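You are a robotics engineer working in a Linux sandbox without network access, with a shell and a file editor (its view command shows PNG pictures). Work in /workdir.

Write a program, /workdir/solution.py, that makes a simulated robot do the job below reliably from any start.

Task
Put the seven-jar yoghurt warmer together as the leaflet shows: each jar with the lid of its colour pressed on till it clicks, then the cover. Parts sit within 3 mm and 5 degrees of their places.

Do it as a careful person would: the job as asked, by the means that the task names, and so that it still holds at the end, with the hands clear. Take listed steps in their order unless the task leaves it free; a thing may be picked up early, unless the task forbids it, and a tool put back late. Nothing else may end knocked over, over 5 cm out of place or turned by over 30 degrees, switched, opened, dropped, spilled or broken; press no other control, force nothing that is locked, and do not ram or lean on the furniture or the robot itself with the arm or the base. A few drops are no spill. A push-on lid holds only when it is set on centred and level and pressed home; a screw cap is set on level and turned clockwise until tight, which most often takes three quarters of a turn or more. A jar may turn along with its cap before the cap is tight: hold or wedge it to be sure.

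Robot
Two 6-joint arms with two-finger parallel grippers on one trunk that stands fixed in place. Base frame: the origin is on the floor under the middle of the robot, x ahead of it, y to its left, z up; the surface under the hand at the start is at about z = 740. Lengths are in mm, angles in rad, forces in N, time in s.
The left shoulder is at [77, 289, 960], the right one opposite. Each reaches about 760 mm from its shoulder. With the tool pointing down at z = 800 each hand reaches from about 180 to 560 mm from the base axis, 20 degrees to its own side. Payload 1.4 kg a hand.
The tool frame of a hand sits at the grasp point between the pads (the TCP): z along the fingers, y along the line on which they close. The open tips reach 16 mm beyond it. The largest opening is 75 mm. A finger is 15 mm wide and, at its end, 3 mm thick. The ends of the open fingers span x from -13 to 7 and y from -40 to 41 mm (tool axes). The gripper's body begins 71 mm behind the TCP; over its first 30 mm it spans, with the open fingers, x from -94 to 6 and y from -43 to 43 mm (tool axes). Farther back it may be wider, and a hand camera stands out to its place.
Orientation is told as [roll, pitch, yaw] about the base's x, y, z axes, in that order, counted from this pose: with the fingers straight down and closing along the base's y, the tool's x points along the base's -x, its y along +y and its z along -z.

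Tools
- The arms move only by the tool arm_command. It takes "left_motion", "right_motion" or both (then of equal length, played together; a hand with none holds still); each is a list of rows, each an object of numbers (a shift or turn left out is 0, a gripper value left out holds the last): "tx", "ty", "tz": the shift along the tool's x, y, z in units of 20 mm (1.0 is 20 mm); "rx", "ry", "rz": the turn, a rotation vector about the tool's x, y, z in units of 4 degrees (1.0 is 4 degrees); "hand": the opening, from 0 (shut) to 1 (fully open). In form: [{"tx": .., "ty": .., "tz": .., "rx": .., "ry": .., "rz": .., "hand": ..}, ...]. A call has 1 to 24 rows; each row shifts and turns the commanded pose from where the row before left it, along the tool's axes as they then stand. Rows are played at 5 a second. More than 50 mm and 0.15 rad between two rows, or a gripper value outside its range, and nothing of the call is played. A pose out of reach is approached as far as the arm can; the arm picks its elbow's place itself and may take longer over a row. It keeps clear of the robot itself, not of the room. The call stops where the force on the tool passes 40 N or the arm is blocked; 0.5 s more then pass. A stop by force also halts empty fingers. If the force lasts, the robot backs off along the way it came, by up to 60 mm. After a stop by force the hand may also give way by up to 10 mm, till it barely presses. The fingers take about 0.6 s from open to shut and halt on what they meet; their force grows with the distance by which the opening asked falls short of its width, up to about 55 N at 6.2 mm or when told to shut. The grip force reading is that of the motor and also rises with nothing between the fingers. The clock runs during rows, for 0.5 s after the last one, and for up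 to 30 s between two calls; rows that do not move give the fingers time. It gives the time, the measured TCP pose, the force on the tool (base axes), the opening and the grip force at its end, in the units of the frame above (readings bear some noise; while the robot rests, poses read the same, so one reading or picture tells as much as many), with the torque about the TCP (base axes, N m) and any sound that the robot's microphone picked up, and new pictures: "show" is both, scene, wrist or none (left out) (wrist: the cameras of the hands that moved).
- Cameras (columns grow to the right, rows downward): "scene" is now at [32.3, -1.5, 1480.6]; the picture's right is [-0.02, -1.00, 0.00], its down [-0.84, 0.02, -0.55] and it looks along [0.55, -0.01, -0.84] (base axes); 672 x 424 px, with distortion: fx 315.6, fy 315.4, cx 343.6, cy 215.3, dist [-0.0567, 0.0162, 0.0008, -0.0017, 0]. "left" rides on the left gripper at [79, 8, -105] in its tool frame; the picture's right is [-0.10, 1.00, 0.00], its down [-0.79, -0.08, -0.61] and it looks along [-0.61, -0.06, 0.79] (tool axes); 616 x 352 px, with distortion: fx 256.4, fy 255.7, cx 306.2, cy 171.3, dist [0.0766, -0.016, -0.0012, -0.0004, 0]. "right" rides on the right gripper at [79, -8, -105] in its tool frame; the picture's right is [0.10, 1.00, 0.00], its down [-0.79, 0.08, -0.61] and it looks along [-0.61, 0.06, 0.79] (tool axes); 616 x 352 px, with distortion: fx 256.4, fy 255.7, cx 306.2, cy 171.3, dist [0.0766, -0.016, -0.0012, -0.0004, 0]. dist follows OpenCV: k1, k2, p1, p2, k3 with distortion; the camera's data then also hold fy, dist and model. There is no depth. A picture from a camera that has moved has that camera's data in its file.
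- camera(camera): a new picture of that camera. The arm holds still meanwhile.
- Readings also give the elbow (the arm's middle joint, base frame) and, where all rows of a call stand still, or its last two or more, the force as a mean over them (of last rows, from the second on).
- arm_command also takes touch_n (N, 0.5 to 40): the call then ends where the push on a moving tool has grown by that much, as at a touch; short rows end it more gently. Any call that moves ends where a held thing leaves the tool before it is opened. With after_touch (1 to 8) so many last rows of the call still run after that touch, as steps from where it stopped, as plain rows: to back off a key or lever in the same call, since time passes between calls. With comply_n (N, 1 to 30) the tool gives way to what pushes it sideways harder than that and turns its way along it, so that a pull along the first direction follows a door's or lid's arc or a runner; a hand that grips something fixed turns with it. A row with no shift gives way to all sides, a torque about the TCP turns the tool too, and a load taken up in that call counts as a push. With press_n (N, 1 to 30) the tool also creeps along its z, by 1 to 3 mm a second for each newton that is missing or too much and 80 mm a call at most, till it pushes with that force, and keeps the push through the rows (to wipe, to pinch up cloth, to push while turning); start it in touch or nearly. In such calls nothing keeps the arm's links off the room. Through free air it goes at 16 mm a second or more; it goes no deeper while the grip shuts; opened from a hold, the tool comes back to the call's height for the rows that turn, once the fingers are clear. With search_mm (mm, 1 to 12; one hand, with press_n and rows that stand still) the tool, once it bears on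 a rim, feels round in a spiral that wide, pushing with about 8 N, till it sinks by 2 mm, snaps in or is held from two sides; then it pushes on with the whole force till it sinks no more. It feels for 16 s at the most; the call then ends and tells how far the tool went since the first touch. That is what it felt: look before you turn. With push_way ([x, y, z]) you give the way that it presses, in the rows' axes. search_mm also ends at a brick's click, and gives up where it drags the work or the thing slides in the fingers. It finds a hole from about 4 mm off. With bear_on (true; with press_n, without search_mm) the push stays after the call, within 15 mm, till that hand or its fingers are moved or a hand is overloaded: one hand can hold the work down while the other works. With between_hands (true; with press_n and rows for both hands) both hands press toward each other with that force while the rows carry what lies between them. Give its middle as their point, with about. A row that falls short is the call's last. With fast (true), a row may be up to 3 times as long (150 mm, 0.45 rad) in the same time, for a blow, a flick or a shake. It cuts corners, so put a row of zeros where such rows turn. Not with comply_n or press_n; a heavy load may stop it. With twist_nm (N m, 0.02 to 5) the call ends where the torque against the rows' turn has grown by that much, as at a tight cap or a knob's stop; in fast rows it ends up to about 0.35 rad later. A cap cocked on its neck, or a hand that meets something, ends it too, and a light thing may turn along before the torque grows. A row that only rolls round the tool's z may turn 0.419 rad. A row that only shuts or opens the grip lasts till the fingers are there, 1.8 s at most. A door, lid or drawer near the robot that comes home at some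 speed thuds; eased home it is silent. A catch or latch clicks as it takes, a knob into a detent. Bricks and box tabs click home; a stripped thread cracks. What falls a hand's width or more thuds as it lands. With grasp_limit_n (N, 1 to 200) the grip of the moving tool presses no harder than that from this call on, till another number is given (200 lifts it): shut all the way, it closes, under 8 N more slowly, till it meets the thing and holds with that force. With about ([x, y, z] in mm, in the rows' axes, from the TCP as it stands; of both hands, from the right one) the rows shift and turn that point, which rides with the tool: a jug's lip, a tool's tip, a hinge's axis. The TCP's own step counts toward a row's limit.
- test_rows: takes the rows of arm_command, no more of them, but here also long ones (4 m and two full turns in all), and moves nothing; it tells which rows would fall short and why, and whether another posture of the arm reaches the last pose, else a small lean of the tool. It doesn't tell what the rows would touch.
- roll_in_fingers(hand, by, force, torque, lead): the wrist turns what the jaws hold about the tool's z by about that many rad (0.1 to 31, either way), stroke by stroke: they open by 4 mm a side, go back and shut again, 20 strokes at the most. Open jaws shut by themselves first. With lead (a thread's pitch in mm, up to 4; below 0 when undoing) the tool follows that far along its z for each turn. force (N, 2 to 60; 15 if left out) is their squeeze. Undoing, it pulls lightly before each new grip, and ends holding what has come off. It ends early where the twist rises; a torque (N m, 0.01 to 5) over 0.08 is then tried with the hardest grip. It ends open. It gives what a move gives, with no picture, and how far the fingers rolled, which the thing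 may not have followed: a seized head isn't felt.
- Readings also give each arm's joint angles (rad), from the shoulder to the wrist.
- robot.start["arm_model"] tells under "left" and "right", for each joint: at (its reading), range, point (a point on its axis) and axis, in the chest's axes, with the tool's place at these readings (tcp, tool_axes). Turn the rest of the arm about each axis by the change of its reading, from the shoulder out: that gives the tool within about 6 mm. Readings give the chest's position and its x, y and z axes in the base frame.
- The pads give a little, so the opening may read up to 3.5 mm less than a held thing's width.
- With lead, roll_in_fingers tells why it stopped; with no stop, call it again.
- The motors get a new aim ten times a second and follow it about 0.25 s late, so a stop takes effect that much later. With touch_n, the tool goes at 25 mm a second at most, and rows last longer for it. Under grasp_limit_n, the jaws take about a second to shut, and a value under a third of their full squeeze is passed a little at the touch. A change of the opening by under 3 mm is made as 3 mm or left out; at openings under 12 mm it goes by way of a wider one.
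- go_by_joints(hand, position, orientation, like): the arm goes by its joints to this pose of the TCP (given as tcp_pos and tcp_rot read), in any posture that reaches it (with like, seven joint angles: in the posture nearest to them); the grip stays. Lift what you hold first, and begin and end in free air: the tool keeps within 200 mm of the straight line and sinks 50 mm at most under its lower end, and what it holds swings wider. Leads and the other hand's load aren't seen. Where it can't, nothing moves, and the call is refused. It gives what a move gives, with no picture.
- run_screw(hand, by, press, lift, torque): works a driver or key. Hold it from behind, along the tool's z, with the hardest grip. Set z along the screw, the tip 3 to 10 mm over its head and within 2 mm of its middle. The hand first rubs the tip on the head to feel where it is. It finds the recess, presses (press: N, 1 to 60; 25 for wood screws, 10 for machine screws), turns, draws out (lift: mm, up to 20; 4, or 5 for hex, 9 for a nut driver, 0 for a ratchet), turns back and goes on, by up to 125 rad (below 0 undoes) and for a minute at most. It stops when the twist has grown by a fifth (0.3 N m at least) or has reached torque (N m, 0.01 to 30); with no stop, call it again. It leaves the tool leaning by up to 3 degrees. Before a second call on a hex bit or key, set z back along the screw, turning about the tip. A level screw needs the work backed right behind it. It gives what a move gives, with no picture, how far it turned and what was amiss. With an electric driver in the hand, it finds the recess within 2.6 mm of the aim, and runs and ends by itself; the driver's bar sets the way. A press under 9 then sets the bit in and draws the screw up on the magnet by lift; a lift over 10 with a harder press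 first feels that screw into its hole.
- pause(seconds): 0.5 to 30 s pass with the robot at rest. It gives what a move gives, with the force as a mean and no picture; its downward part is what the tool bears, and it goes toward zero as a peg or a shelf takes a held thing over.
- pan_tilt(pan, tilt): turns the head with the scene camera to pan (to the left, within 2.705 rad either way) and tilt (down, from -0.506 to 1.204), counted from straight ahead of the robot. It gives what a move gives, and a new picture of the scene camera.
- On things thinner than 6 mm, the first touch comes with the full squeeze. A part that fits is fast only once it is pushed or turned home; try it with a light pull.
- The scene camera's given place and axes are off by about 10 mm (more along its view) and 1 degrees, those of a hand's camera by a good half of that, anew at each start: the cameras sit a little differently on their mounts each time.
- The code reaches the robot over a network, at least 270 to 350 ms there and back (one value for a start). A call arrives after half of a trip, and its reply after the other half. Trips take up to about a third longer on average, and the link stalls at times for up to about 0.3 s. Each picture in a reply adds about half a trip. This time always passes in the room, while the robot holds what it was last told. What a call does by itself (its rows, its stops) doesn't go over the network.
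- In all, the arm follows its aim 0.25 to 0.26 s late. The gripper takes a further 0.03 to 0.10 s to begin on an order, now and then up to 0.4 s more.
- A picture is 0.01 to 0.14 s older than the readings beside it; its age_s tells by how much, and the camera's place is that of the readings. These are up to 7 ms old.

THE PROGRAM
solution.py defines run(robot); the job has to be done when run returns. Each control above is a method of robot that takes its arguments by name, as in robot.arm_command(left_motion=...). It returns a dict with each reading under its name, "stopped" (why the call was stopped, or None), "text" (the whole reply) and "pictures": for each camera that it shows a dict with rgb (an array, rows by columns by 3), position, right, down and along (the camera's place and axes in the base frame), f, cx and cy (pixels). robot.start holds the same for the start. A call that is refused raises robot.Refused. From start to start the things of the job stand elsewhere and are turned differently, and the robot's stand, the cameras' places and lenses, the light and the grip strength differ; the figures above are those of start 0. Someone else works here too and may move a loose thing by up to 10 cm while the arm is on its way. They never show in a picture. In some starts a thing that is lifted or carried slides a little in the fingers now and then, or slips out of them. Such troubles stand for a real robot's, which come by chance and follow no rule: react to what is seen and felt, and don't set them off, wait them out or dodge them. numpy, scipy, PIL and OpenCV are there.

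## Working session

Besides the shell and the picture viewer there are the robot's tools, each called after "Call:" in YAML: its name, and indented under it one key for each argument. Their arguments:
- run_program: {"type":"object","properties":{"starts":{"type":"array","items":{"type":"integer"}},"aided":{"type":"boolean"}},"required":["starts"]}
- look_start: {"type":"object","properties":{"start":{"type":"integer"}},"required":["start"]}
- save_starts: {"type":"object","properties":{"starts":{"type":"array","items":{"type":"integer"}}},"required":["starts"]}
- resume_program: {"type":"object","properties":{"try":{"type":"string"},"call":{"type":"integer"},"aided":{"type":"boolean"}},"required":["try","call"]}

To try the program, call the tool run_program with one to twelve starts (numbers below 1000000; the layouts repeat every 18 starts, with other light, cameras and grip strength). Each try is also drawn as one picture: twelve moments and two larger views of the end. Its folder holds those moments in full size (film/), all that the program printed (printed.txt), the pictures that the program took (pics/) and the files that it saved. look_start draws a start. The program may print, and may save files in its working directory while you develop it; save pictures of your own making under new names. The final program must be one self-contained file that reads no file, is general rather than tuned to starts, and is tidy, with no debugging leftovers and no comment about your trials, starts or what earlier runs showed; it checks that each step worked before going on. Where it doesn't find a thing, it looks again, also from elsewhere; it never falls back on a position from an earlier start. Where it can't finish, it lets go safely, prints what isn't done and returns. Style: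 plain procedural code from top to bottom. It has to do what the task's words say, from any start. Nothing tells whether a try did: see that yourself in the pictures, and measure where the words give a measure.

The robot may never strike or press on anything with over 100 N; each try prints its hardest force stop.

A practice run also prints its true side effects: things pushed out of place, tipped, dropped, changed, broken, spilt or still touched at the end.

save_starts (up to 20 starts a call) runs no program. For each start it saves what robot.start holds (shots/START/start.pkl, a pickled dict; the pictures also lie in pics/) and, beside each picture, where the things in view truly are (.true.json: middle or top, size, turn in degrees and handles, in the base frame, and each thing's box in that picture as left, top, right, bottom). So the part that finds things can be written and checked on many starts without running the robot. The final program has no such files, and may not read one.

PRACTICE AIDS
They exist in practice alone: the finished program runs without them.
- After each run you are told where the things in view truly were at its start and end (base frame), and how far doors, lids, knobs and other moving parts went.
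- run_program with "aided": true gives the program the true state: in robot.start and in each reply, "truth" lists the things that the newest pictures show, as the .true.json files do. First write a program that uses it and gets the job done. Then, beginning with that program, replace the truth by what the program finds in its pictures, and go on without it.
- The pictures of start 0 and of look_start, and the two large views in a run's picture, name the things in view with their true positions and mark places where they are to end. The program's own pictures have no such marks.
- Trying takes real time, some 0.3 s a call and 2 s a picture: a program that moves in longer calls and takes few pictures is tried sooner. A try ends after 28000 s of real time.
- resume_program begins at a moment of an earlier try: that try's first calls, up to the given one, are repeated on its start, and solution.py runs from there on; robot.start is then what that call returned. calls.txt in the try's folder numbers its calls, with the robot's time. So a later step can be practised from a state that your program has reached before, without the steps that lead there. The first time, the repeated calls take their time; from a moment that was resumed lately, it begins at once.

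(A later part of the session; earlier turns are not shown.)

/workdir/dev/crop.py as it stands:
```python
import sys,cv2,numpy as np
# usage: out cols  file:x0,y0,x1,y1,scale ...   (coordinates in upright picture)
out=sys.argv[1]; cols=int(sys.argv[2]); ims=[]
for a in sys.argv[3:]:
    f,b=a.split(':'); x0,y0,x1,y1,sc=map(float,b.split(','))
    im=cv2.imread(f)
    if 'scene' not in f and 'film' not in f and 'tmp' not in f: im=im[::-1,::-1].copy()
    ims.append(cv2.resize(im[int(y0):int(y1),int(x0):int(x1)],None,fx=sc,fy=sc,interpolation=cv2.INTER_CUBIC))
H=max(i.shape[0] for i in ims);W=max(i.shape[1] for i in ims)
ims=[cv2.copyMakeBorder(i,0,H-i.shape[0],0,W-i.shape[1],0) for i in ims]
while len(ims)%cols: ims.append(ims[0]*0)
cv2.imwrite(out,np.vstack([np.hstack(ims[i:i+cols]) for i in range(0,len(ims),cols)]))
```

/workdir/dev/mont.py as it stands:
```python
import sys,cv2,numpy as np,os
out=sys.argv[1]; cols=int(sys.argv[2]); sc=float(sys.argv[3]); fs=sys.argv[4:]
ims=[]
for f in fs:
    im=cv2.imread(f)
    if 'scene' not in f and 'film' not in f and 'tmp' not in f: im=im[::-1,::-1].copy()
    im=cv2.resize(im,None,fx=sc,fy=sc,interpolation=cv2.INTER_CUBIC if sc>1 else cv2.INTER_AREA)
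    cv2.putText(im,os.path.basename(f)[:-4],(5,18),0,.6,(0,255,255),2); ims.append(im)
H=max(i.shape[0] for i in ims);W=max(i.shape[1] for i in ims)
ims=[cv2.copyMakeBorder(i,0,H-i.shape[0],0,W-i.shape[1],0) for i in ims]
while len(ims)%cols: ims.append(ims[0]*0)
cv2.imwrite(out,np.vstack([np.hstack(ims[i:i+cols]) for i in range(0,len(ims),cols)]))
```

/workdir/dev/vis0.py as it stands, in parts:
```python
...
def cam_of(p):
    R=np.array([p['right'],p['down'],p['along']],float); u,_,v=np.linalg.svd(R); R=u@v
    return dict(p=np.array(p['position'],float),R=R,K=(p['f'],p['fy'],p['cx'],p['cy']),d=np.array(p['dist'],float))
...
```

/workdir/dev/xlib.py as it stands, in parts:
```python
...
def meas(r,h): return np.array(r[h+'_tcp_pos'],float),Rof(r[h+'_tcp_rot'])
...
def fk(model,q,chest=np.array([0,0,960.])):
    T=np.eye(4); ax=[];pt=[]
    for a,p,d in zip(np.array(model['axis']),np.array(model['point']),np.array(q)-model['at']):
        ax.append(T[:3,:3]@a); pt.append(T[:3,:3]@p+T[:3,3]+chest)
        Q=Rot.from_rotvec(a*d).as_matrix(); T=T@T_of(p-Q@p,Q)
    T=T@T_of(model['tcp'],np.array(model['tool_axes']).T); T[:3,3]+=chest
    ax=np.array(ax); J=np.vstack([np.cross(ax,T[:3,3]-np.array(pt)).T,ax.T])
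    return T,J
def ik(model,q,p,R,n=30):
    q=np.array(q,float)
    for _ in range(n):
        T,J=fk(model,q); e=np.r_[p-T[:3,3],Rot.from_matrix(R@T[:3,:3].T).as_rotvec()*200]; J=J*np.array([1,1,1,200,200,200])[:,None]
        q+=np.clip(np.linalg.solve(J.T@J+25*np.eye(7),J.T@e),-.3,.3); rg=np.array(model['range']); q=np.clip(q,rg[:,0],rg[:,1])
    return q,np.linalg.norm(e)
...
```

View /workdir/tmp/a.png

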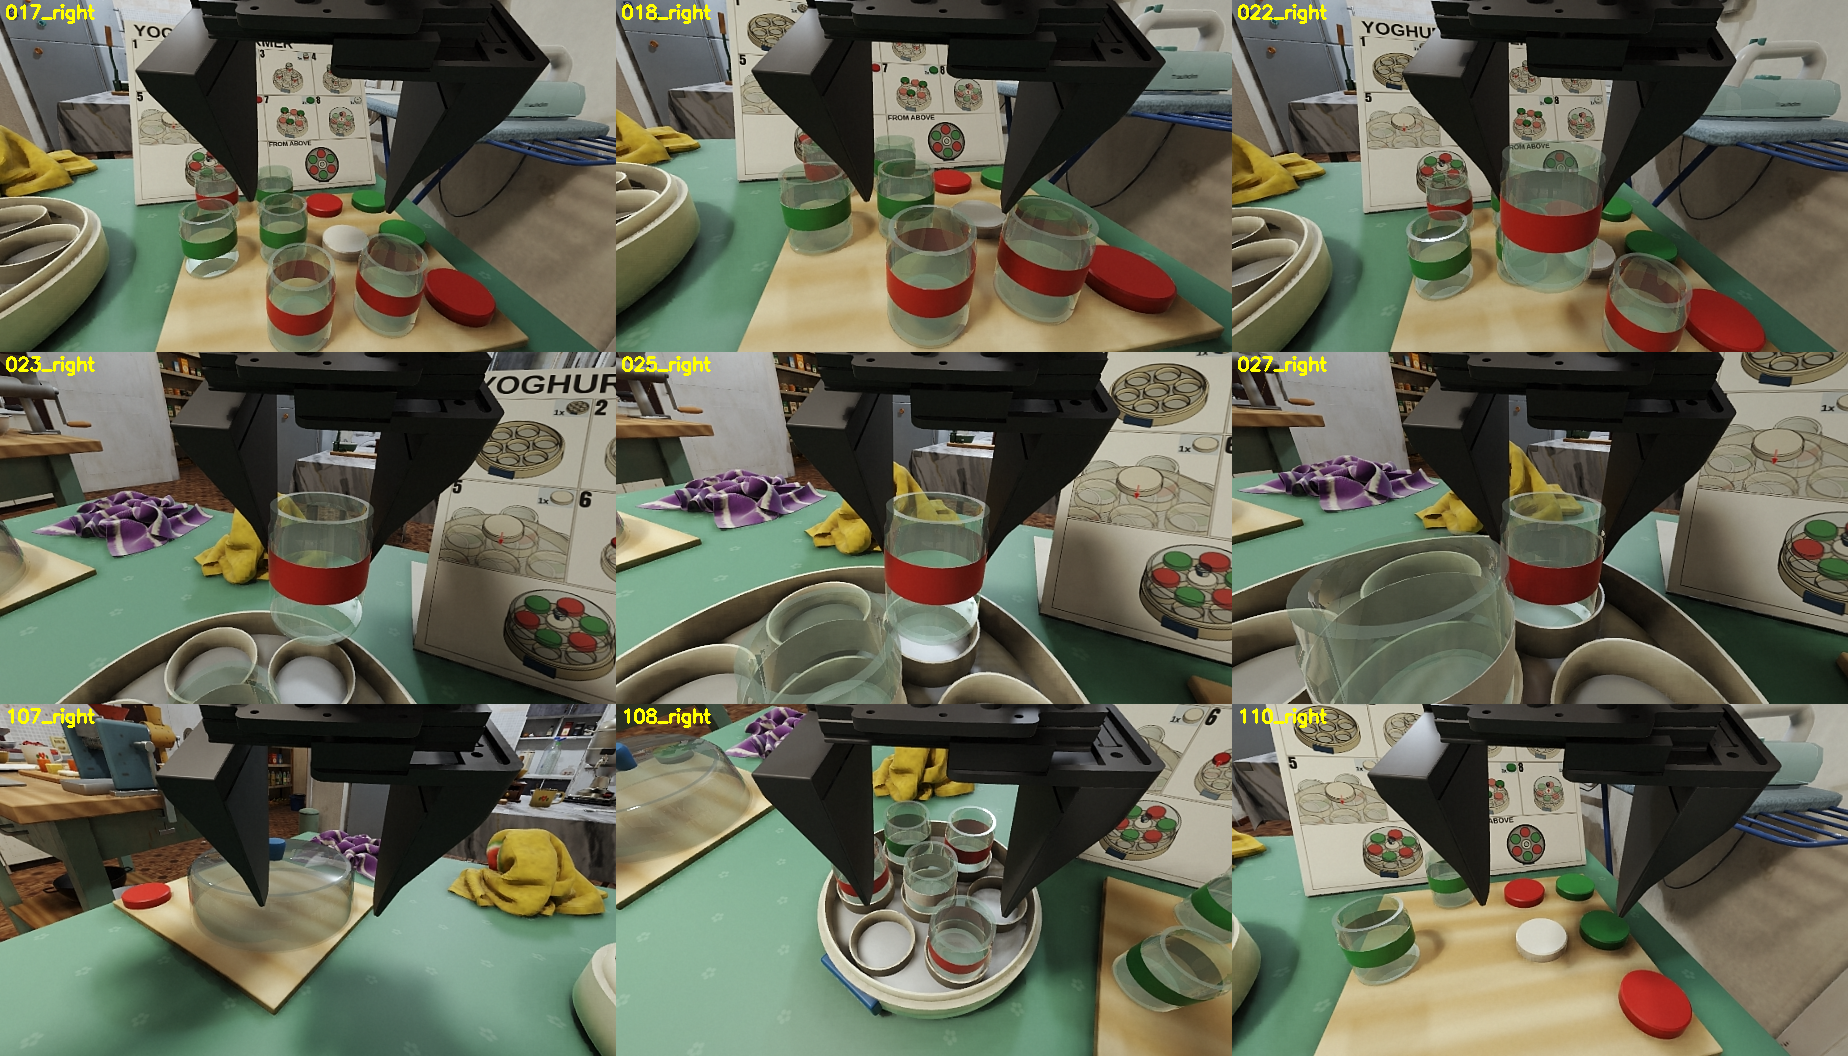

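View /workdir/tmp/b.png

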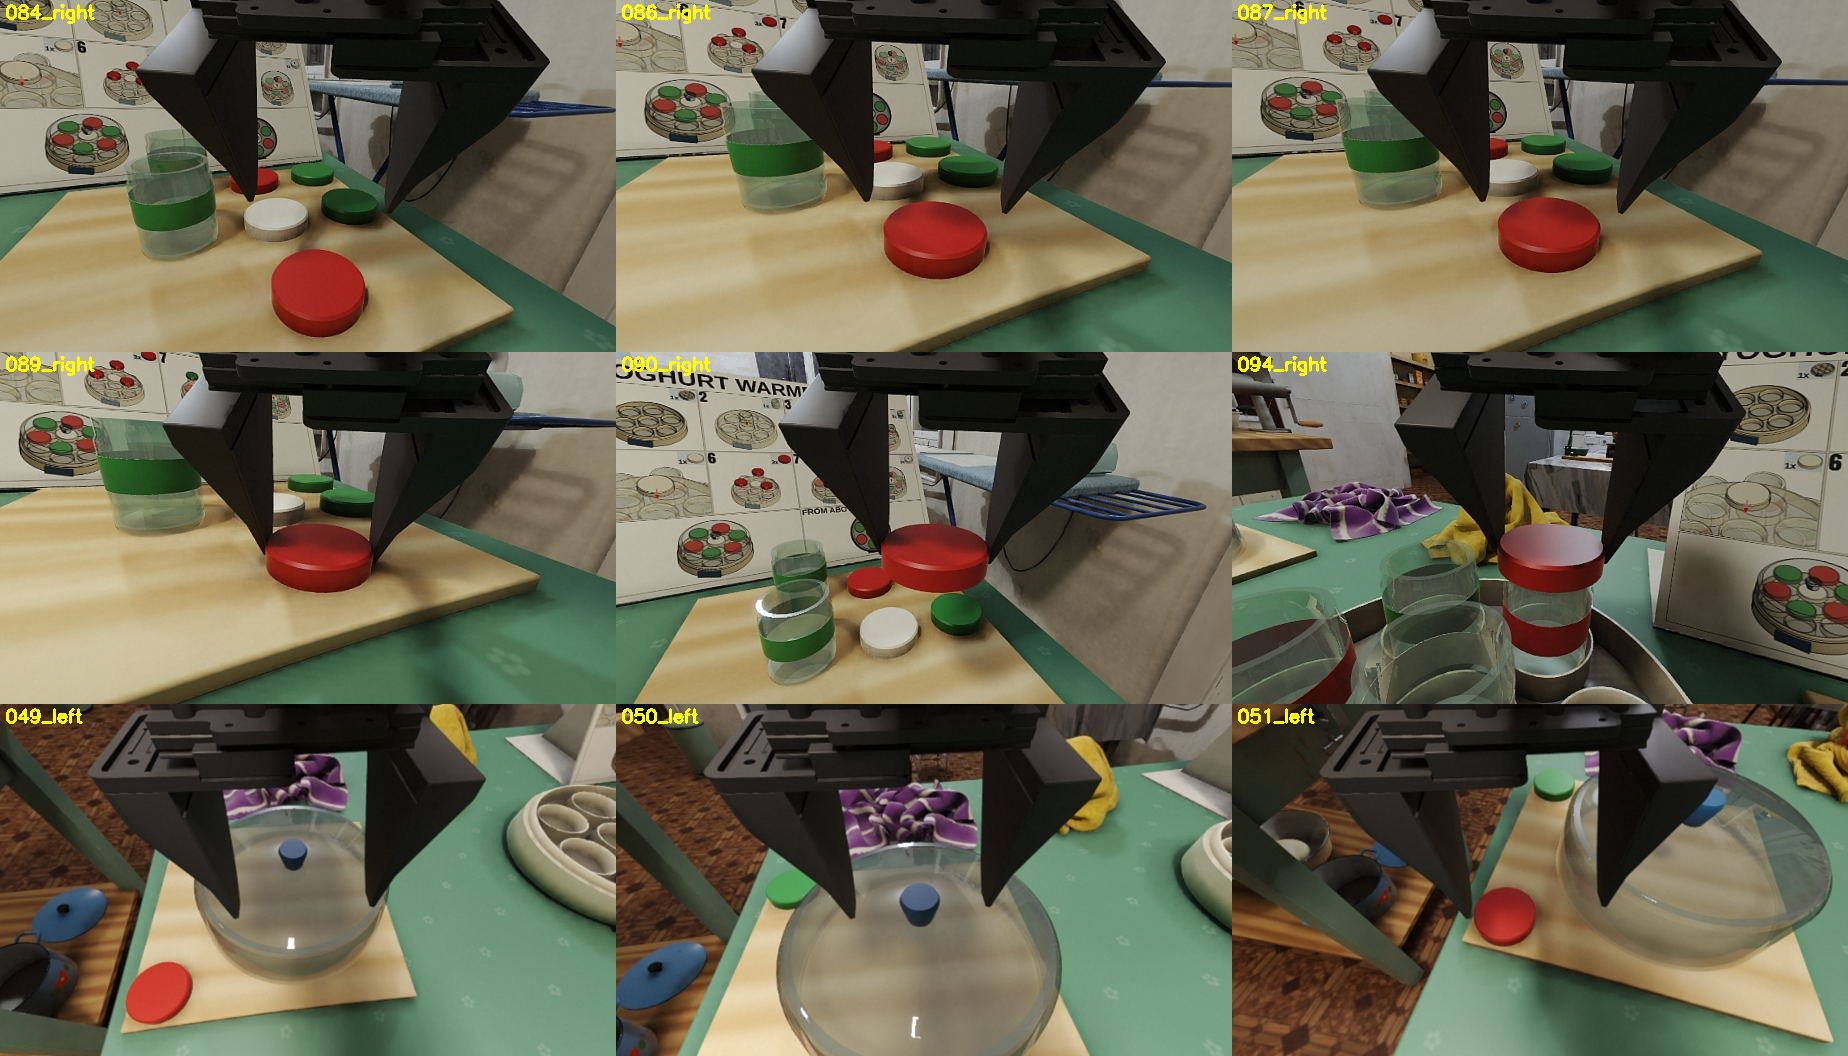

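```bash
cd /workdir && rm -f tmp/a.png; python3 dev/crop.py tmp/a.png 4 runs/006_start0/pics/023_right.png:250,120,390,310,3.4 runs/006_start0/pics/018_right.png:250,180,390,352,3.4 runs/008_start0/pics/084_right.png:105,120,245,280,3.4 runs/008_start0/pics/094_right.png:250,160,390,340,3.4 runs/008_start0/pics/086_right.png:250,170,390,290,3.4 runs/003_start0/pics/050_left.png:265,160,345,240,5.5 runs/005_start0/pics/003_right.png:250,180,390,352,3.4 runs/005_start0/pics/010_right.png:250,120,390,330,3.0
```

```text
(no output)
```

View /workdir/tmp/a.png

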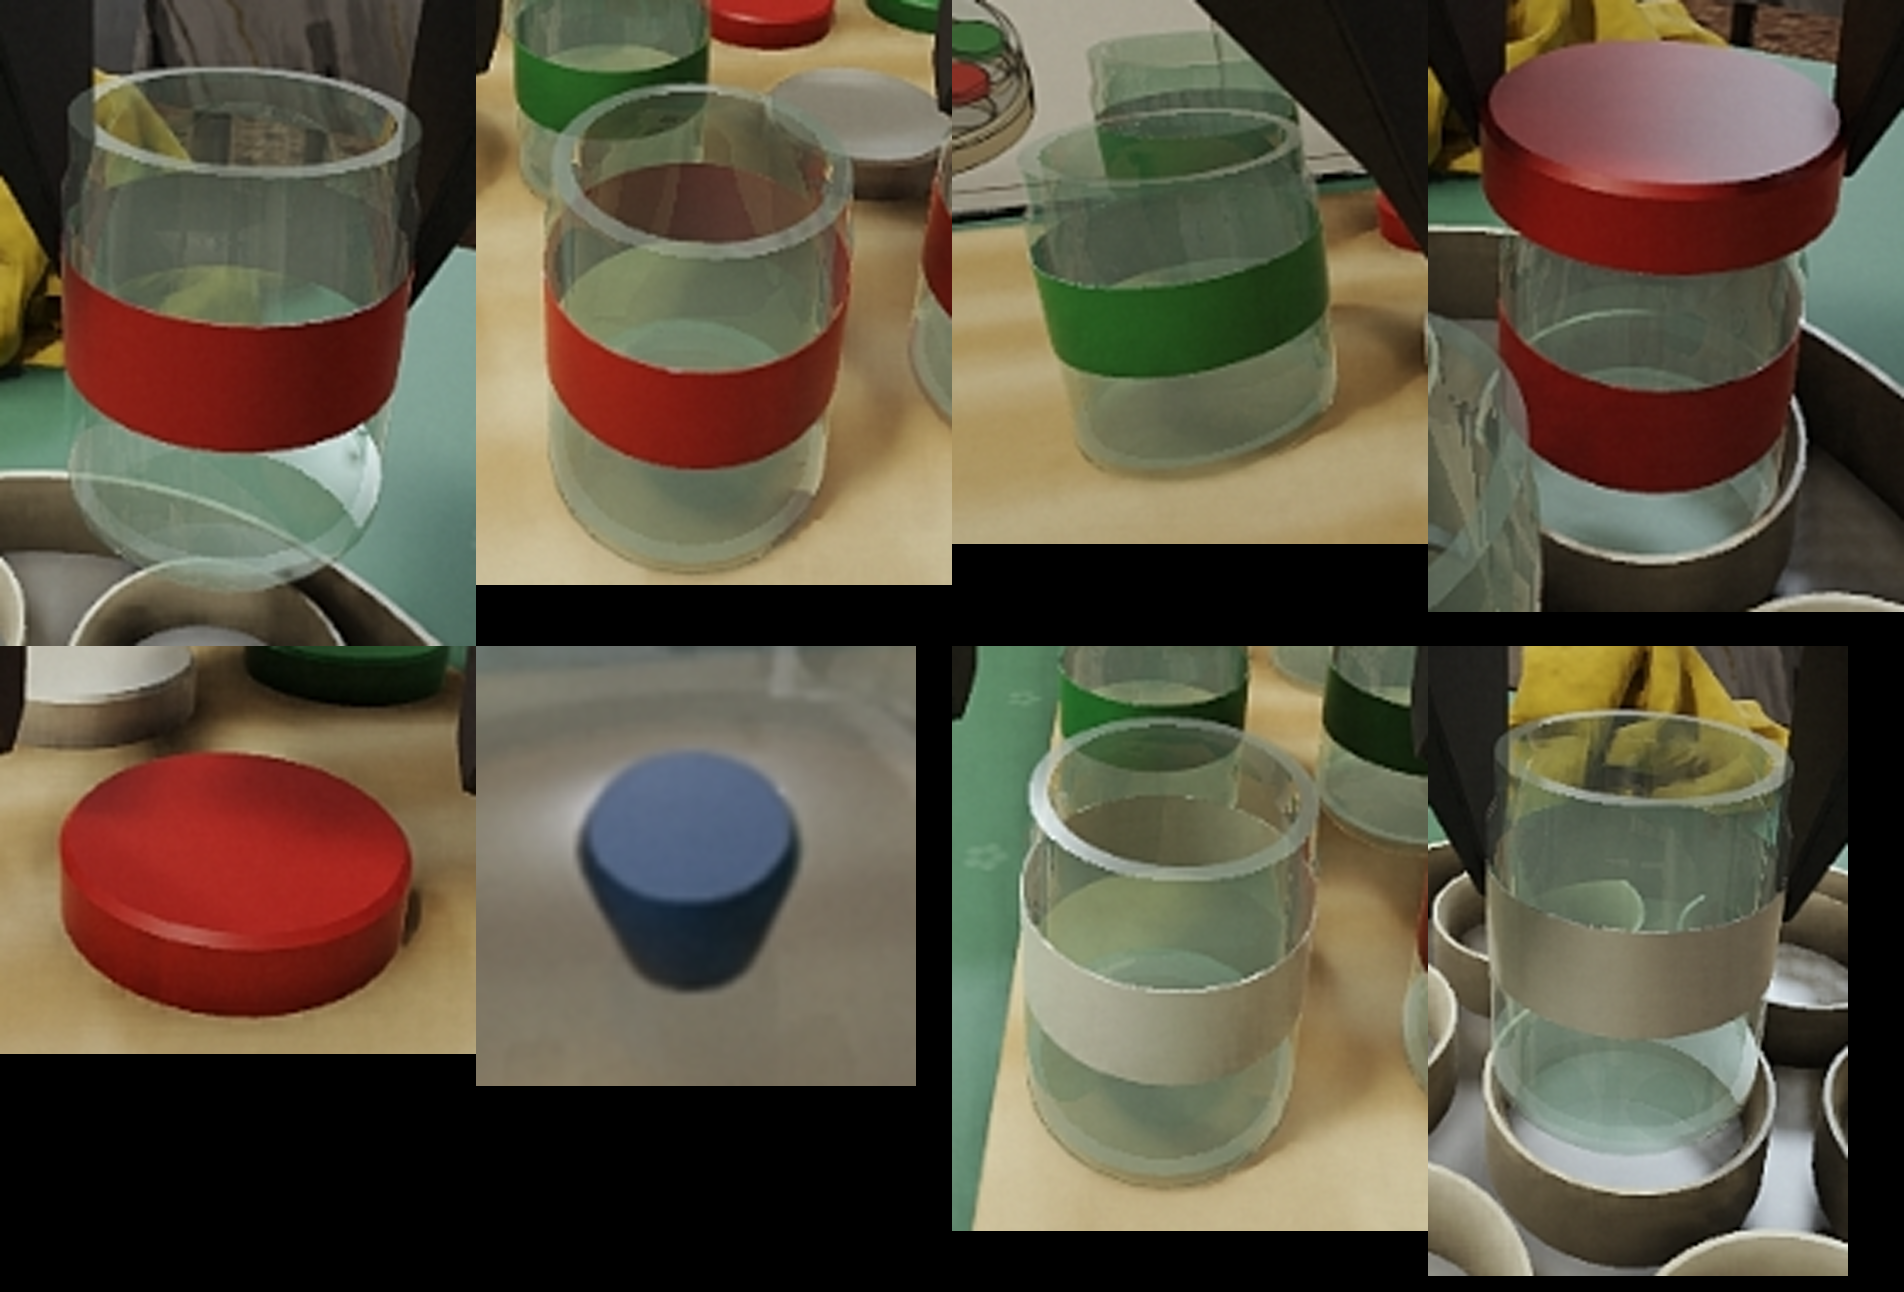

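```bash
cd /workdir && rm -f tmp/a.png; cat > tmp/g1.py <<'E'
import sys; sys.path.insert(0,'dev')
from vis0 import *; from xlib import *
np.set_printoptions(suppress=True,linewidth=200)
S0=[pickle.load(open(f'shots/{i}/start.pkl','rb')) for i in range(18)]
print(S0[0]['arm_model']['right']['range'],S0[0]['arm_model']['left']['range'])
print(list(S0[0]), list(S0[0]['pictures']['right']))
for s in S0[:4]:
  for h in('left','right'):
    c=cam_of(s['pictures'][h]); p,R=meas(s,h); print(h,p,(R.T@(c['p']-p)).round(2),(c['R']@R).round(4).ravel())
L=pickle.load(open('runs/008_start0/log.pkl','rb')); m=S0[0]['arm_model']['right']; qp=None
for t,r,c in L[1:34]:
    q=np.array(r['right_joint angles']); qc,e=ik(m,q,*c['right']); 
    T,J=fk(m,q); p,R=meas(r,'right')
    qm,e=ik(m,q,p,R)
    if qp is not None: print(t[:6].ljust(6),np.delete((qc-qp)*1e3,2).round(0),np.delete((qm-qc)*1e3,2).round(1),(p-c['right'][0]).round(1))
    qp=qc
E
python3 tmp/g1.py; python3 dev/mont.py tmp/a.png 3 1 shots/{1,2,3}/pics/*right.png shots/{1,2,3}/pics/*left.png
```

```text
[[-2.58309, 3.01942], [-1.53589, 2.05949], [0.0, 0.0], [0.03491, 3.05433], [-1.53589, 1.53589], [0.03491, 3.10669], [-2.05949, 2.05949]] [[-2.58309, 3.01942], [-1.53589, 2.05949], [0.0, 0.0], [0.03491, 3.05433], [-1.53589, 1.53589], [0.03491, 3.10669], [-2.05949, 2.05949]]
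['stopped', 'text', 'time', 'left_tcp_pos', 'left_tcp_rot', 'left_ft_force', 'left_moment', 'left_finger_gap', 'left_gripper_force', 'left_joint angles', 'left_elbow', 'right_tcp_pos', 'right_tcp_rot', 'right_ft_force', 'right_moment', 'right_finger_gap', 'right_gripper_force', 'right_joint angles', 'right_elbow', 'chest position', 'chest axes', 'head pan, tilt', 'pictures', 'arm_model'] ['position', 'right', 'down', 'along', 'f', 'cx', 'cy', 'fy', 'dist', 'model', 'age_s', 'rgb']
left [316.1 110.4 972. ] [  78.99    8.34 -105.1 ] [-0.0989  0.9951  0.0002 -0.7861 -0.0781 -0.6131 -0.6101 -0.0608  0.79  ]
right [ 239.9 -490.4  972. ] [  79.56   -7.85 -104.51] [ 0.0966  0.9953 -0.001  -0.7866  0.0757 -0.6129 -0.6099  0.06    0.7902]
left [268.1  52.7 972.1] [  79.72    7.02 -105.23] [-0.0958  0.9954 -0.0006 -0.7878 -0.0762 -0.6113 -0.6085 -0.0581  0.7914]
right [ 231.8 -490.9 1029.3] [  78.59   -8.01 -104.32] [ 0.0986  0.9951 -0.0007 -0.7877  0.0776 -0.6112 -0.6081  0.0608  0.7915]
left [265.   65.7 972.2] [  79.51    7.7  -104.84] [-0.0977  0.9952  0.0011 -0.7879 -0.0767 -0.611  -0.608  -0.0606  0.7916]
right [ 236.3 -490.1  972.2] [  78.59   -8.24 -104.23] [ 0.0994  0.995  -0.0001 -0.7873  0.0786 -0.6116 -0.6085  0.0609  0.7912]
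left [ 255.8   95.1 1025.5] [  78.92    7.32 -105.04] [-0.0957  0.9954  0.0015 -0.7873 -0.0748 -0.612  -0.6091 -0.0598  0.7909]
right [ 237.7 -486.7  970.4] [  79.09   -7.22 -104.34] [ 0.0978  0.9952  0.0005 -0.7864  0.0776 -0.6128 -0.6099  0.0596  0.7902]
pre    [-651.  197. -189.   -8.   -1.   -2.] [ 4.7 -5.  -1.5 -1.1 -3.7 -2. ] [2.5 1.5 2.7]
pre    [   1.   21.  257. -278.    0.    0.] [ 2.3 -0.1 -7.5  1.2 -5.8 -2.3] [3.2 0.  2.1]
pre    [ -1. 154. -88. -67.  -0.  -0.] [ 8.6  1.8 -3.9 -0.3 -3.5  1.3] [3.8 2.9 0.3]
pre    [ -0. -74. -41. 115.  -0.  -0.] [ 6.4  4.7 -4.8 -4.3 -2.7  1.2] [ 3.8  1.5 -0.3]
pre    [ 156. -118.  187.  -69.    1.    1.] [ 4.1  3.  -7.8  3.7 -7.8  2.3] [2.9 2.  0.7]
pre    [  -7.   99.   56. -155.   -3.   -6.] [  8.    1.2 -14.7   9.4  -3.6   6.7] [5.1 2.1 2.6]
pre    [-3. -4.  7. -3. -2. -3.] [  7.    3.9 -16.2  12.2  -2.9   7.4] [4.4 1.9 1.7]
down   [ -0.  56.  14. -69.  -0.  -0.] [  4.3   0.5 -14.4   9.8  -4.9   4.3] [4.5 0.8 2.6]
grip   [ 0.  0.  0. -0.  0. -0.] [  5.8   0.5 -11.6   3.8  -2.9   3.1] [4.8 0.9 2.4]
lift   [  10. -272. -216.  488.    5.    9.] [ 2.9  0.4 -0.5 -4.3 -4.6 -0.4] [1.9 1.2 0.3]
over   [ 786.  520. -813.  294.   -2.   -3.] [ -3.5 -12.9  12.8  -6.5  -3.   -0.9] [-0.3 -1.6  3. ]
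above( [  -1.   -3.  144. -141.   -1.   -1.] [ -1.1  -2.1 -12.7   8.4  -1.8   1.2] [1.8 0.3 4.6]
above( [  1.  11. -14.   3.   1.   1.] [-0.1 -1.1 -9.6  6.2 -2.2  0.2] [1.2 0.7 3.2]
above( [-0.  4. -9.  5. -0. -0.] [ 0.1 -4.3 -3.4  1.2 -2.2  0.5] [0.9 0.8 3.3]
in     [ -0.  25.  53. -77.   0.   0.] [ -0.4 -23.2 -38.3  34.2  -5.7   0.7] [ 5.3  2.5 22. ]
out    [   2.   -7. -157.  164.    1.    1.] [ 3.  -5.   9.5 -2.4  4.2  0.1] [-1.7  0.4 -0.3]
above( [ -3.  -4.  80. -76.  -2.  -3.] [ 1.8 -2.1 -0.5  4.8  3.1  1.6] [-0.9  0.3  0.9]
above( [ -0.   7. -21.  13.  -0.  -0.] [ 2.1 -0.1  4.  -1.7  3.3  1.9] [-0.9  0.5 -1.1]
above( [ -0.   1. -10.   9.  -0.  -0.] [ 1.7  0.2  2.2 -0.1  3.1  1.6] [-0.7  0.3 -0.8]
in     [ -0.  22.  57. -79.  -0.  -0.] [  2.1 -17.5  -2.3  10.3   0.5   2.3] [-0.   1.2  9.2]
out    [  2. -23. -75.  99.   1.   2.] [  0.    8.5 -13.9  16.6   2.7  -0.2] [-0.8 -0.7 -1.2]
above( [-4. 16. -8. -8. -2. -4.] [  1.4   4.6 -14.3  21.    4.4   2.8] [-1.5 -0.3  0.6]
above( [ 1.  5. -6.  1.  0.  1.] [  0.2   3.5 -11.2  18.9   3.8   1.7] [-1.6 -1.   0.3]
in     [ -0.  21.  58. -79.  -0.  -0.] [ -0.  -14.6 -53.5  75.8  -2.5   1.7] [-1.2  0.1 19.3]
out    [  1. -36. -92. 128.   0.   1.] [ -3.   13.3 -14.8  15.1  -3.6  -1.1] [-0.5 -1.3 -3.4]
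above( [  4. -27. 111. -83.   2.   4.] [-3.7  5.3 -7.6  9.5 -2.2 -5. ] [-0.1 -2.  -1.1]
above( [ 3. -3.  1.  2.  1.  3.] [-4.7  6.5 -5.8  6.4 -3.2 -6.8] [ 0.2 -2.4 -2.1]
above( [ 2. -2. -1.  3.  1.  1.] [-2.5  8.7 -6.8  5.2 -0.2 -4.8] [ 0.3 -1.5 -2.7]
in     [ -0.  23.  55. -79.  -0.   0.] [ -3.3 -17.4 -25.5  18.   -1.4  -4.5] [ 5.4 -0.1 16.1]
out    [  -4.   -5. -137.  142.   -2.   -3.] [-1.5 -2.2  3.6  5.9 -1.2 -3.1] [-1.8 -1.4 -0.5]
above( [  5. -32. 106. -74.   3.   5.] [-1.3  2.5 -0.9 10.7 -0.9 -3.1] [-2.1 -1.4 -1.8]
above( [ -2.   6. -11.   5.  -1.  -2.] [ 0.  -1.   2.4  6.  -0.5 -1.8] [-1.8 -0.6 -0.7]
```

View /workdir/tmp/a.png

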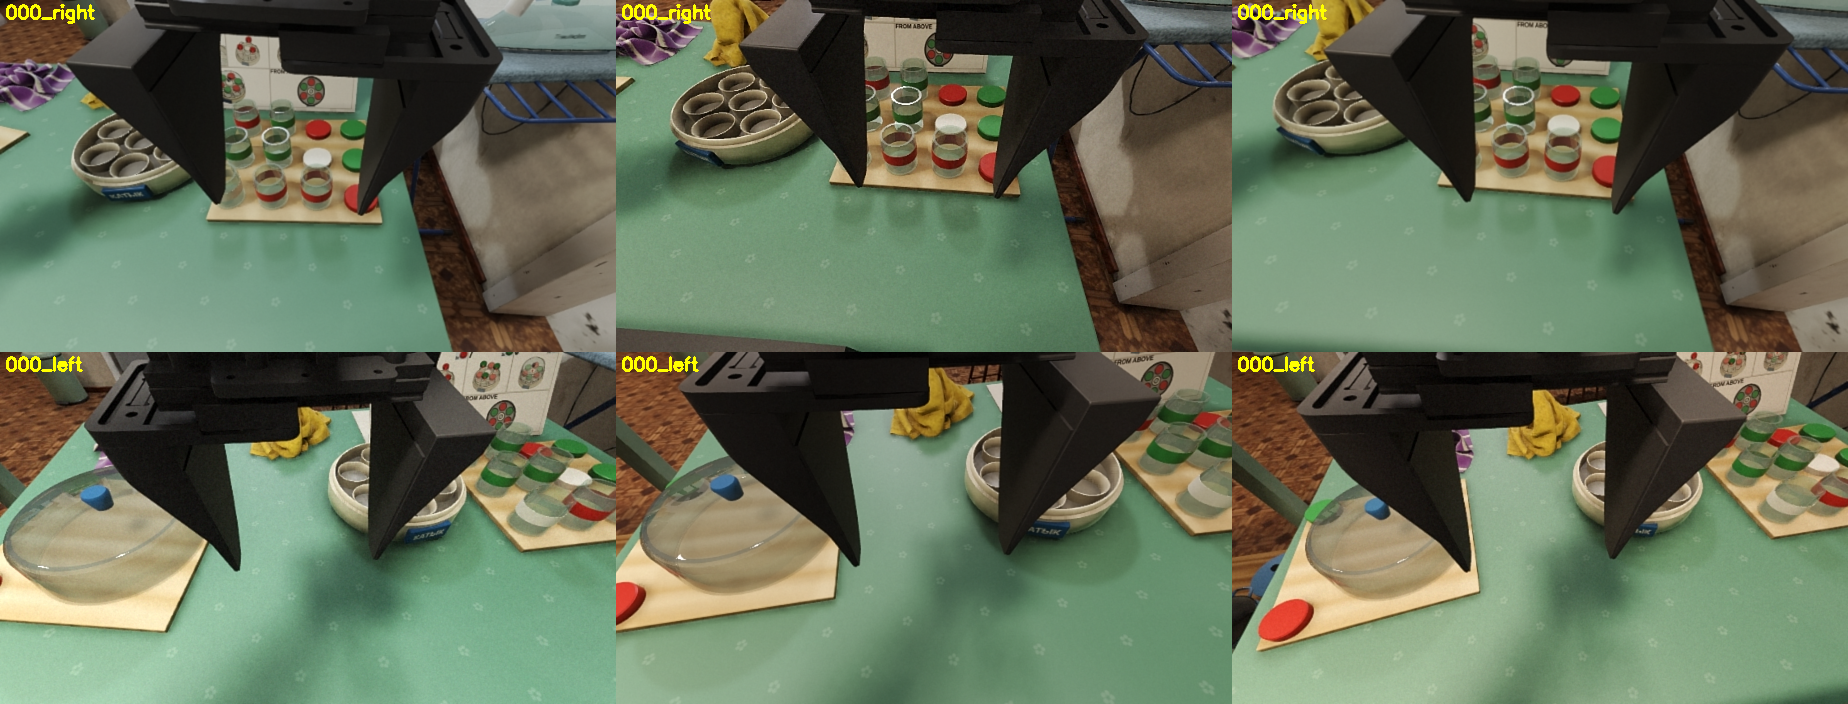

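```bash
cd /workdir && mkdir -p src && cat > src/a_vision.py <<'E'
"""Puts the seven-jar yoghurt warmer together: jars, lids, cover. Lengths are in mm."""
from types import SimpleNamespace

import cv2
import numpy as np
from scipy.ndimage import gaussian_filter1d, maximum_filter
from scipy.optimize import least_squares
from scipy.spatial.transform import Rotation

UP = np.array([0.0, 0.0, 1.0])
TABLE_Z, BOARD_Z = 740.0, 750.0
WELL_SPACING, WELL_RADIUS, WELL_RIM, WELL_FLOOR = 72.0, 30.3, 50.6, 32.0
OWN, PLAIN, RIDGE = 0, 1, 2


# ---------------------------------------------------------------- geometry

def frame(at=(0, 0, 0), turn=(0, 0, 0)):
    pose = np.eye(4)
    pose[:3, :3] = Rotation.from_rotvec(turn).as_matrix()
    pose[:3, 3] = at
    return pose


def place(pose, points):
    return np.asarray(points, float) @ pose[:3, :3].T + pose[:3, 3]


def turn_of(matrix):
    return Rotation.from_matrix(matrix[:3, :3]).as_rotvec()


def nudged(pose, step):
    """The pose shifted by step[:3] and turned about its own origin by step[3:], in base axes."""
    new = frame(pose[:3, 3] + step[:3], step[3:])
    new[:3, :3] = new[:3, :3] @ pose[:3, :3]
    return new


def heading(angle):
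    return np.stack([np.cos(angle), np.sin(angle), 0 * angle], -1)


def bearing(vector):
    return np.arctan2(vector[..., 1], vector[..., 0])


def ramp(value, low, high):
    return np.clip((value - low) / (high - low), 0, 1)


# ---------------------------------------------------------------- shapes

def round_shape(edges, slope=0.0, spacing=3.0):
    """Outline of a turned body as a function of the eye's place; the body lies left of each edge."""
    ends = {'near': (-1, 0, 1, 0), 'brim': (1, 0, -1, 0), 'far': (1, 0, -1, 2), 'ring': (0, 0, 0, 2),
            'right': (1, 0, 1, 0), 'left': (-1, 0, -1, 0)}
    rows, kinds = [], []
    for part, kind, *size in edges:
        first, last = np.r_[ends[part][:2], size[:2]], np.r_[ends[part][2:], size[-2:]]
        length = abs(last[3] - first[3]) or np.pi * first[2] * (2 if part == 'ring' else 1)
        count = max(2, round(length / spacing / (1 if first[3] == last[3] else 0.5)))
        along = (np.arange(count) + 0.5)[:, None, None] / count + np.array([[0], [0.01]])
        rows.append(first + along * (last - first))
        kinds += [kind] * count
    side, half_turns, radius, height = np.vstack(rows).T

    def outline(eye):
        eye = eye[..., None, None, :]
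        tangent = (radius + slope * (eye[..., 2] - height)) / np.hypot(eye[..., 0], eye[..., 1])
        angle = bearing(eye) + side * np.arccos(np.clip(tangent, -1, 1)) + half_turns * np.pi
        points = heading(angle) * radius[..., None] + height[..., None] * UP
        return points[..., 0, :, :], points[..., 1, :, :], np.array(kinds)
    return outline


def well_centres():
    return np.vstack([[0, 0, 0], WELL_SPACING * heading(np.arange(6) * np.pi / 3)])


WELL = round_shape([('ring', RIDGE, WELL_RADIUS, WELL_RIM)], spacing=5)
LIP = round_shape([('ring', RIDGE, 108.4, 58.0)], spacing=5)


def warmer_outline(eye):
    parts = [LIP(eye)]
    points, ahead, kinds = WELL(eye)
    parts += [(points + centre, ahead + centre, kinds) for centre in well_centres()]
    return [np.concatenate(part) for part in zip(*parts)]


# ---------------------------------------------------------------- pictures

def view_of(picture, fix):
    given = np.eye(4)
    given[:3, :3] = Rotation.from_matrix(np.transpose([picture[k] for k in ('right', 'down', 'along')])).as_matrix()
    given[:3, 3] = picture['position']
    rgb = cv2.GaussianBlur(np.asarray(picture['rgb'], np.float32), (0, 0), 0.6)
    free = np.zeros(rgb.shape[:2], np.float32)
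    free[3:-3, 3:-3] = 1
    lens = np.array([[picture['f'], 0, picture['cx']], [0, picture.get('fy', picture['f']), picture['cy']], [0, 0, 1]])
    return SimpleNamespace(given=given, pose=given @ fix, rgb=rgb, free=free, lens=lens,
                           dist=np.array(picture.get('dist', np.zeros(5)), float))


def project(view, points):
    local = (points - view.pose[:3, 3]) @ view.pose[:3, :3]
    depth = np.maximum(local[..., 2], 1)
    x, y = local[..., 0] / depth, local[..., 1] / depth
    k1, k2, p1, p2, k3 = view.dist
    r2 = np.minimum(x * x + y * y, 3)
    gain = 1 + r2 * (k1 + r2 * (k2 + r2 * k3))
    bent = np.stack([x * gain + 2 * p1 * x * y + p2 * (r2 + 2 * x * x),
                     y * gain + 2 * p2 * x * y + p1 * (r2 + 2 * y * y)], -1)
    return bent * np.diag(view.lens)[:2] + view.lens[:2, 2]


def sample(image, pixels):
    flat = pixels.reshape(-1, 2)
    grid = np.resize(flat.astype(np.float32), (len(flat) // 1000 + 1, 1000, 2))
    values = cv2.remap(image, grid, None, cv2.INTER_LINEAR, borderMode=cv2.BORDER_REPLICATE)
    return values.reshape((-1,) + image.shape[2:])[:len(flat)].reshape(pixels.shape[:-1] + image.shape[2:])


def edge_pixels(view, points, ahead):
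    """Where edge points fall in the picture, and the outward normals there."""
    pixels = project(view, points)
    normals = (project(view, ahead) - pixels)[..., ::-1] * [-1, 1]
    return pixels, normals / (np.linalg.norm(normals, axis=-1, keepdims=True) + 1e-9)


def likeness(view, colour):
    """For each pixel, from 0 to 1, how much it looks like the colour."""
    red, green, blue = np.moveaxis(view.rgb, -1, 0)
    total = red + green + blue + 20
    if colour == 'red':
        return ramp((red - np.maximum(green, blue)) / total, 0.12, 0.3)
    if colour == 'green':
        return ramp((green - np.maximum(red, blue)) / total, 0.11, 0.2)
    if colour == 'blue':
        return ramp(np.minimum(blue - red, 3 * (blue - green)) / total, 0.03, 0.14)
    if colour == 'dark':
        return ramp(view.rgb.max(-1), 110, 50)
    return ramp(np.ptp(view.rgb, axis=-1) / total, 0.13, 0.06) * ramp(total, 150, 250)


def evidence(view, colour, pixels, normals, kinds, reach=1.0):
    """How strongly the picture shows an edge of the given kind at each pixel; kinds runs along axis 0."""
    strength = np.zeros(pixels.shape[:-1], np.float32)
    for kind in set(kinds):
        at, out = pixels[kinds == kind], normals[kinds == kind]
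        if kind == RIDGE:
            shade = np.sqrt(view.rgb.mean(-1) + 4)
            before, after = (sample(shade, at + sign * (reach + 1) * out) for sign in (-1, 1))
            value = np.maximum(sample(shade, at) - 0.75 * np.maximum(before, after) - 0.25 * np.minimum(before, after), 0)
            value = value / (value + 0.8)
        else:
            value = np.linalg.norm(sample(view.rgb, at + reach * out) - sample(view.rgb, at - reach * out), axis=-1)
            value = value / (value + 25)
            if kind == OWN:
                like = likeness(view, colour)
                value *= 0.6 + 0.6 * (sample(like, at - (reach + 1.5) * out) - sample(like, at + (reach + 1.5) * out))
            else:
                value *= 0.6
        strength[kinds == kind] = value
    return strength


def edge_lines(view, outline, pose):
    """The visible edge points of a shape: pixels, normals, kinds, and their shift per step of the pose."""
    points, ahead, kinds = outline(place(np.linalg.inv(pose), view.pose[:3, 3]))
    pixels, normals = edge_pixels(view, place(pose, points), place(pose, ahead))
    steps = np.diag([0.1] * 3 + [0.001] * 3)
    slopes = np.stack([((project(view, place(nudged(pose, step), points)) - pixels) * normals).sum(-1) / step.max()
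                       for step in steps], -1)
    seen = sample(view.free, pixels) > 0.5
    return pixels[seen], normals[seen], kinds[seen], slopes[seen]


def edge_profiles(view, colour, pixels, normals, kinds, width):
    offsets = np.arange(-width, width + 0.1, 0.5)
    lines = pixels[:, None] + offsets[:, None] * normals[:, None]
    along = normals[:, None, ::-1] * [-1, 1]
    across = np.broadcast_to(normals[:, None], lines.shape)
    profiles = sum(evidence(view, colour, lines + k * along, across, kinds) for k in (-1, 0, 1)) / 3
    return offsets, profiles * sample(view.free, lines)


def fit(view, outline, colour, guess, spread):
    """Lays a shape's outline onto the picture's edges.

    spread is how far the guess may be off (x, y, z in mm, then three turns in degrees).
    Returns the pose and the share of the visible outline that lies on edges.
    """
    spread = np.r_[spread[:3], np.radians(spread[3:])] + 1e-6
    random = np.random.default_rng(0)
    step, scatter = np.zeros(6), spread.copy()
    for _ in range(3):
        pixels, normals, kinds, slopes = edge_lines(view, outline, nudged(guess, step))
        if len(pixels) < 12:
            return guess, 0.0
        unsure = np.sqrt(np.mean(slopes ** 2 @ scatter ** 2))
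        offsets, profiles = edge_profiles(view, colour, pixels, normals, kinds, np.ceil(min(3 * unsure, 40)) + 3)
        centre, shape = np.zeros(6), np.diag(scatter ** 2)
        for _ in range(6):
            trials = random.multivariate_normal(centre, 1.5 * shape, 1500, method='cholesky')
            shifts = trials @ slopes.T
            blur = max(0.25 * shifts.std(0).mean(), 0.5)
            soft = gaussian_filter1d(profiles, 2 * blur, axis=1) - gaussian_filter1d(profiles, 8 * blur, axis=1)
            index = np.clip(np.rint(2 * (shifts - offsets[0])).astype(int), 0, len(offsets) - 1)
            score = soft[np.arange(len(pixels)), index].mean(1)
            score -= 0.01 * score.max() * (((trials + step) / spread) ** 2).sum(1)
            best = trials[np.argsort(score)[-40:]]
            centre, shape = best.mean(0), np.cov(best.T) + np.diag((0.01 * spread) ** 2)
        step, scatter = step + centre, scatter * 0.4
    for width in (2.5, 1.5, 1.5):
        pixels, normals, kinds, slopes = edge_lines(view, outline, nudged(guess, step))
        if len(pixels) < 12:
            return guess, 0.0
        offsets, profiles = edge_profiles(view, colour, pixels, normals, kinds, width + 0.5)
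        peak = profiles[:, 1:-1].argmax(1) + 1
        before, top, after = (profiles[np.arange(len(peak)), peak + k] for k in (-1, 0, 1))
        miss = offsets[peak] + 0.25 * np.clip((after - before) / np.maximum(2 * top - before - after, 1e-6), -1, 1)
        weight = top * (top >= np.maximum(before, after)) * (top > 0.1)
        change = np.zeros(6)
        for _ in range(8):
            trust = weight / (0.5 ** 2 + (miss - slopes @ change) ** 2)
            change = np.linalg.solve((slopes.T * trust) @ slopes + np.diag(4 / spread ** 2),
                                     slopes.T @ (trust * miss) - 4 * step / spread ** 2)
        step = step + change
    return nudged(guess, step), float(np.mean(ramp(weight, 0.1, 0.25) * (abs(miss - slopes @ change) < 0.8)))


def scan(view, outline, colour, centre, half, cell):
    """Scores an upright shape at each spot of a level grid. Returns the spots and their scores."""
    xs, ys = (np.arange(-h, h + 0.1, cell) for h in half)
    spots = centre + np.stack(np.meshgrid(xs, ys, [0.0], indexing='ij'), -1)[:, :, 0]
    scores = np.zeros(spots.shape[:2])
    for rows in np.array_split(np.arange(len(xs)), spots.size // 15000 + 1):
        points, ahead, kinds = outline(view.pose[:3, 3] - spots[rows])
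        pixels, normals = (np.moveaxis(part, 2, 0) for part in
                           edge_pixels(view, points + spots[rows, :, None], ahead + spots[rows, :, None]))
        free = sample(view.free, pixels)
        strength = evidence(view, colour, pixels, normals, kinds, 1.3) * free
        scores[rows] = strength.sum(0) / np.maximum(free.sum(0), 0.7 * len(kinds))
    return spots, scores


def find_warmer(view, centre, half):
    """Looks for the pattern of seven wells. Returns its pose (yaw within a sixth of a turn) and support."""
    cell = 2.0
    spots, scores = scan(view, WELL, None, centre, np.add(half, WELL_SPACING), cell)
    near = maximum_filter(scores, 5)
    yaws = np.radians(np.arange(0, 60, 3))
    totals = [sum(np.roll(near, -np.rint(well[:2] / cell).astype(int), (0, 1))
                  for well in place(frame(turn=yaw * UP), well_centres())) for yaw in yaws]
    k, i, j = np.unravel_index(np.argmax(totals), np.shape(totals))
    pose, _ = fit(view, warmer_outline, None, frame(spots[i, j], yaws[k] * UP), [4, 4, 8, 2.5, 2.5, 2])
    return fit(view, warmer_outline, None, pose, [2, 2, 4, 1.5, 1.5, 1])
E
cat > dev/tl.py <<'E'
import sys,pickle,json,glob,time,os
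sys.path[:0]=['/workdir/src','/workdir/dev']
import numpy as np, cv2
np.set_printoptions(suppress=True,linewidth=200,precision=2)
from a_vision import *
def put(f,im): cv2.imwrite(f,np.ascontiguousarray(im[...,::-1]).astype('u1'))
def show(view,items,sc=2,up=True,box=None,label=''):
    o=cv2.resize(np.clip(view.rgb,0,255).astype('u1'),None,fx=sc,fy=sc,interpolation=cv2.INTER_CUBIC); allp=[]
    for k,(outline,pose) in enumerate(items):
        pts,_,kinds=outline(place(np.linalg.inv(pose),view.pose[:3,3])); u=project(view,place(pose,pts)); fr=sample(view.free,u)>.5; allp.append(u)
        for p,f in zip(u,fr):
            if abs(p).max()<3000: cv2.circle(o,tuple(np.round(((p+.5)*sc-.5)*16).astype(int)),14,[(255,0,255),(0,255,255),(255,255,0)][k%3] if f else (0,0,255),-1,cv2.LINE_AA,4)
    if box is not None:
        a=np.vstack(allp); c=(a.min(0)+a.max(0))/2*sc; o=cv2.getRectSubPix(o,box,(float(round(c[0]))+.5,float(round(c[1]))+.5))
    o=o[::-1,::-1].copy() if up else o
    if label: cv2.putText(o,label,(3,14),0,.5,(0,0,0),3); cv2.putText(o,label,(3,14),0,.5,(255,255,0),1)
    return o
def grid(ims,cols,f='tmp/a.png'):
    H=max(i.shape[0] for i in ims);W=max(i.shape[1] for i in ims)
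    ims=[cv2.copyMakeBorder(i,0,H-i.shape[0],0,W-i.shape[1],0) for i in ims]
    while len(ims)%cols: ims.append(ims[0]*0)
    put(f,np.vstack([np.hstack(ims[i:i+cols]) for i in range(0,len(ims),cols)]))
def start(i): return pickle.load(open(f'/workdir/shots/{i}/start.pkl','rb'))
def true(i,cam='scene'): return json.load(open(glob.glob(f'/workdir/shots/{i}/pics/*{cam}.true.json')[0]))
E
cat > tmp/g2.py <<'E'
import sys; sys.path.insert(0,'dev')
from tl import *
print(str(true(0))[:700])
ims=[];out=[]
for i in range(18):
    s=start(i); v=view_of(s['pictures']['scene'],np.eye(4)); t=time.time()
    P,sup=find_warmer(v,np.array([500,-100,740.]),[120,200])
    T=true(i); T=T if isinstance(T,list) else T['things']
    w=[t for t in T if t['name']=='jar warmer'][0]
    print(i,P[:3,3]-[*w['centre'][:2],740],np.degrees(turn_of(P)),round(sup,2),round(time.time()-t,1)); out.append(P)
    ims.append(show(v,[(warmer_outline,P)],2.5,False,(300,300),str(i)))
grid(ims,6); pickle.dump(out,open('tmp/sw.pkl','wb'))
E
rm -f tmp/a.png; python3 tmp/g2.py
```

```text
{'time_s': 0.0, 'things': [{'name': 'jar warmer', 'centre': [513.0, -122.0, 769.0], 'size': [236.0, 240.0, 58.0], 'yaw': -104.0, 'tilt': 0, 'foot_top_z': [740.0, 798.0], 'box': [344, 165, 432, 247]}, {'name': 'white banded jar', 'centre': [425.0, -343.0, 784.0], 'size': [54.0, 54.0, 68.0], 'yaw': -90.0, 'tilt': 0, 'foot_top_z': [750.0, 818.0], 'box': [462, 213, 492, 243]}, {'name': 'red banded jar', 'centre': [425.0, -421.0, 784.0], 'size': [54.0, 54.0, 68.0], 'yaw': -90.0, 'tilt': 0, 'foot_top_z': [750.0, 818.0], 'box': [491, 213, 522, 242]}, {'name': 'green banded jar', 'centre': [520.0, -343.0, 784.0], 'size': [54.0, 54.0, 68.0], 'yaw': -90.0, 'tilt': 0, 'foot_top_z': [750.0, 818.0], 'box
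0 [17.17 -6.8   9.64] [-1.59 -2.07 45.39] 0.74 0.9
1 [-13.62 -20.67   0.99] [-0.7   1.22  7.7 ] 0.7 0.9
2 [-17.67  11.15  -0.05] [ 2.17  1.08 42.14] 0.74 0.9
3 [0.23 8.43 3.83] [ 0.43  0.31 40.09] 0.65 0.9
4 [  2.28 -17.23  -0.71] [-0.42  1.08 25.92] 0.73 0.9
5 [ 3.67 -2.09  8.32] [ 0.53 -0.91  5.44] 0.73 0.9
6 [-21.92 -12.21   6.97] [-1.08  0.17  9.5 ] 0.65 0.9
7 [ 4.63 -5.46  8.83] [-0.76 -1.49 10.78] 0.75 1.0
8 [  8.91 -13.44   8.86] [-1.67 -1.84 15.16] 0.7 1.0
9 [15.69  0.36  7.54] [-0.84 -1.94 48.24] 0.7 1.0
10 [-10.22 -17.28   9.08] [-1.22 -0.8   0.37] 0.68 1.0
11 [-9.82 -5.69  8.22] [-1.04 -0.41 43.41] 0.76 0.9
12 [-4.53 13.93  4.16] [ 0.18 -0.43 44.25] 0.7 1.0
13 [8.44 3.68 8.05] [-0.63 -2.15 41.95] 0.62 0.9
14 [14.15 17.15  3.04] [ 0.22  0.83 13.86] 0.69 0.8
15 [ 6.43 -0.34  9.69] [-0.8  -1.54 55.03] 0.68 0.9
16 [-0.74  6.46  0.31] [ 0.99  0.52 17.85] 0.75 0.8
17 [13.08 -3.03  7.38] [ 0.09 -1.87 -2.52] 0.72 0.8
```

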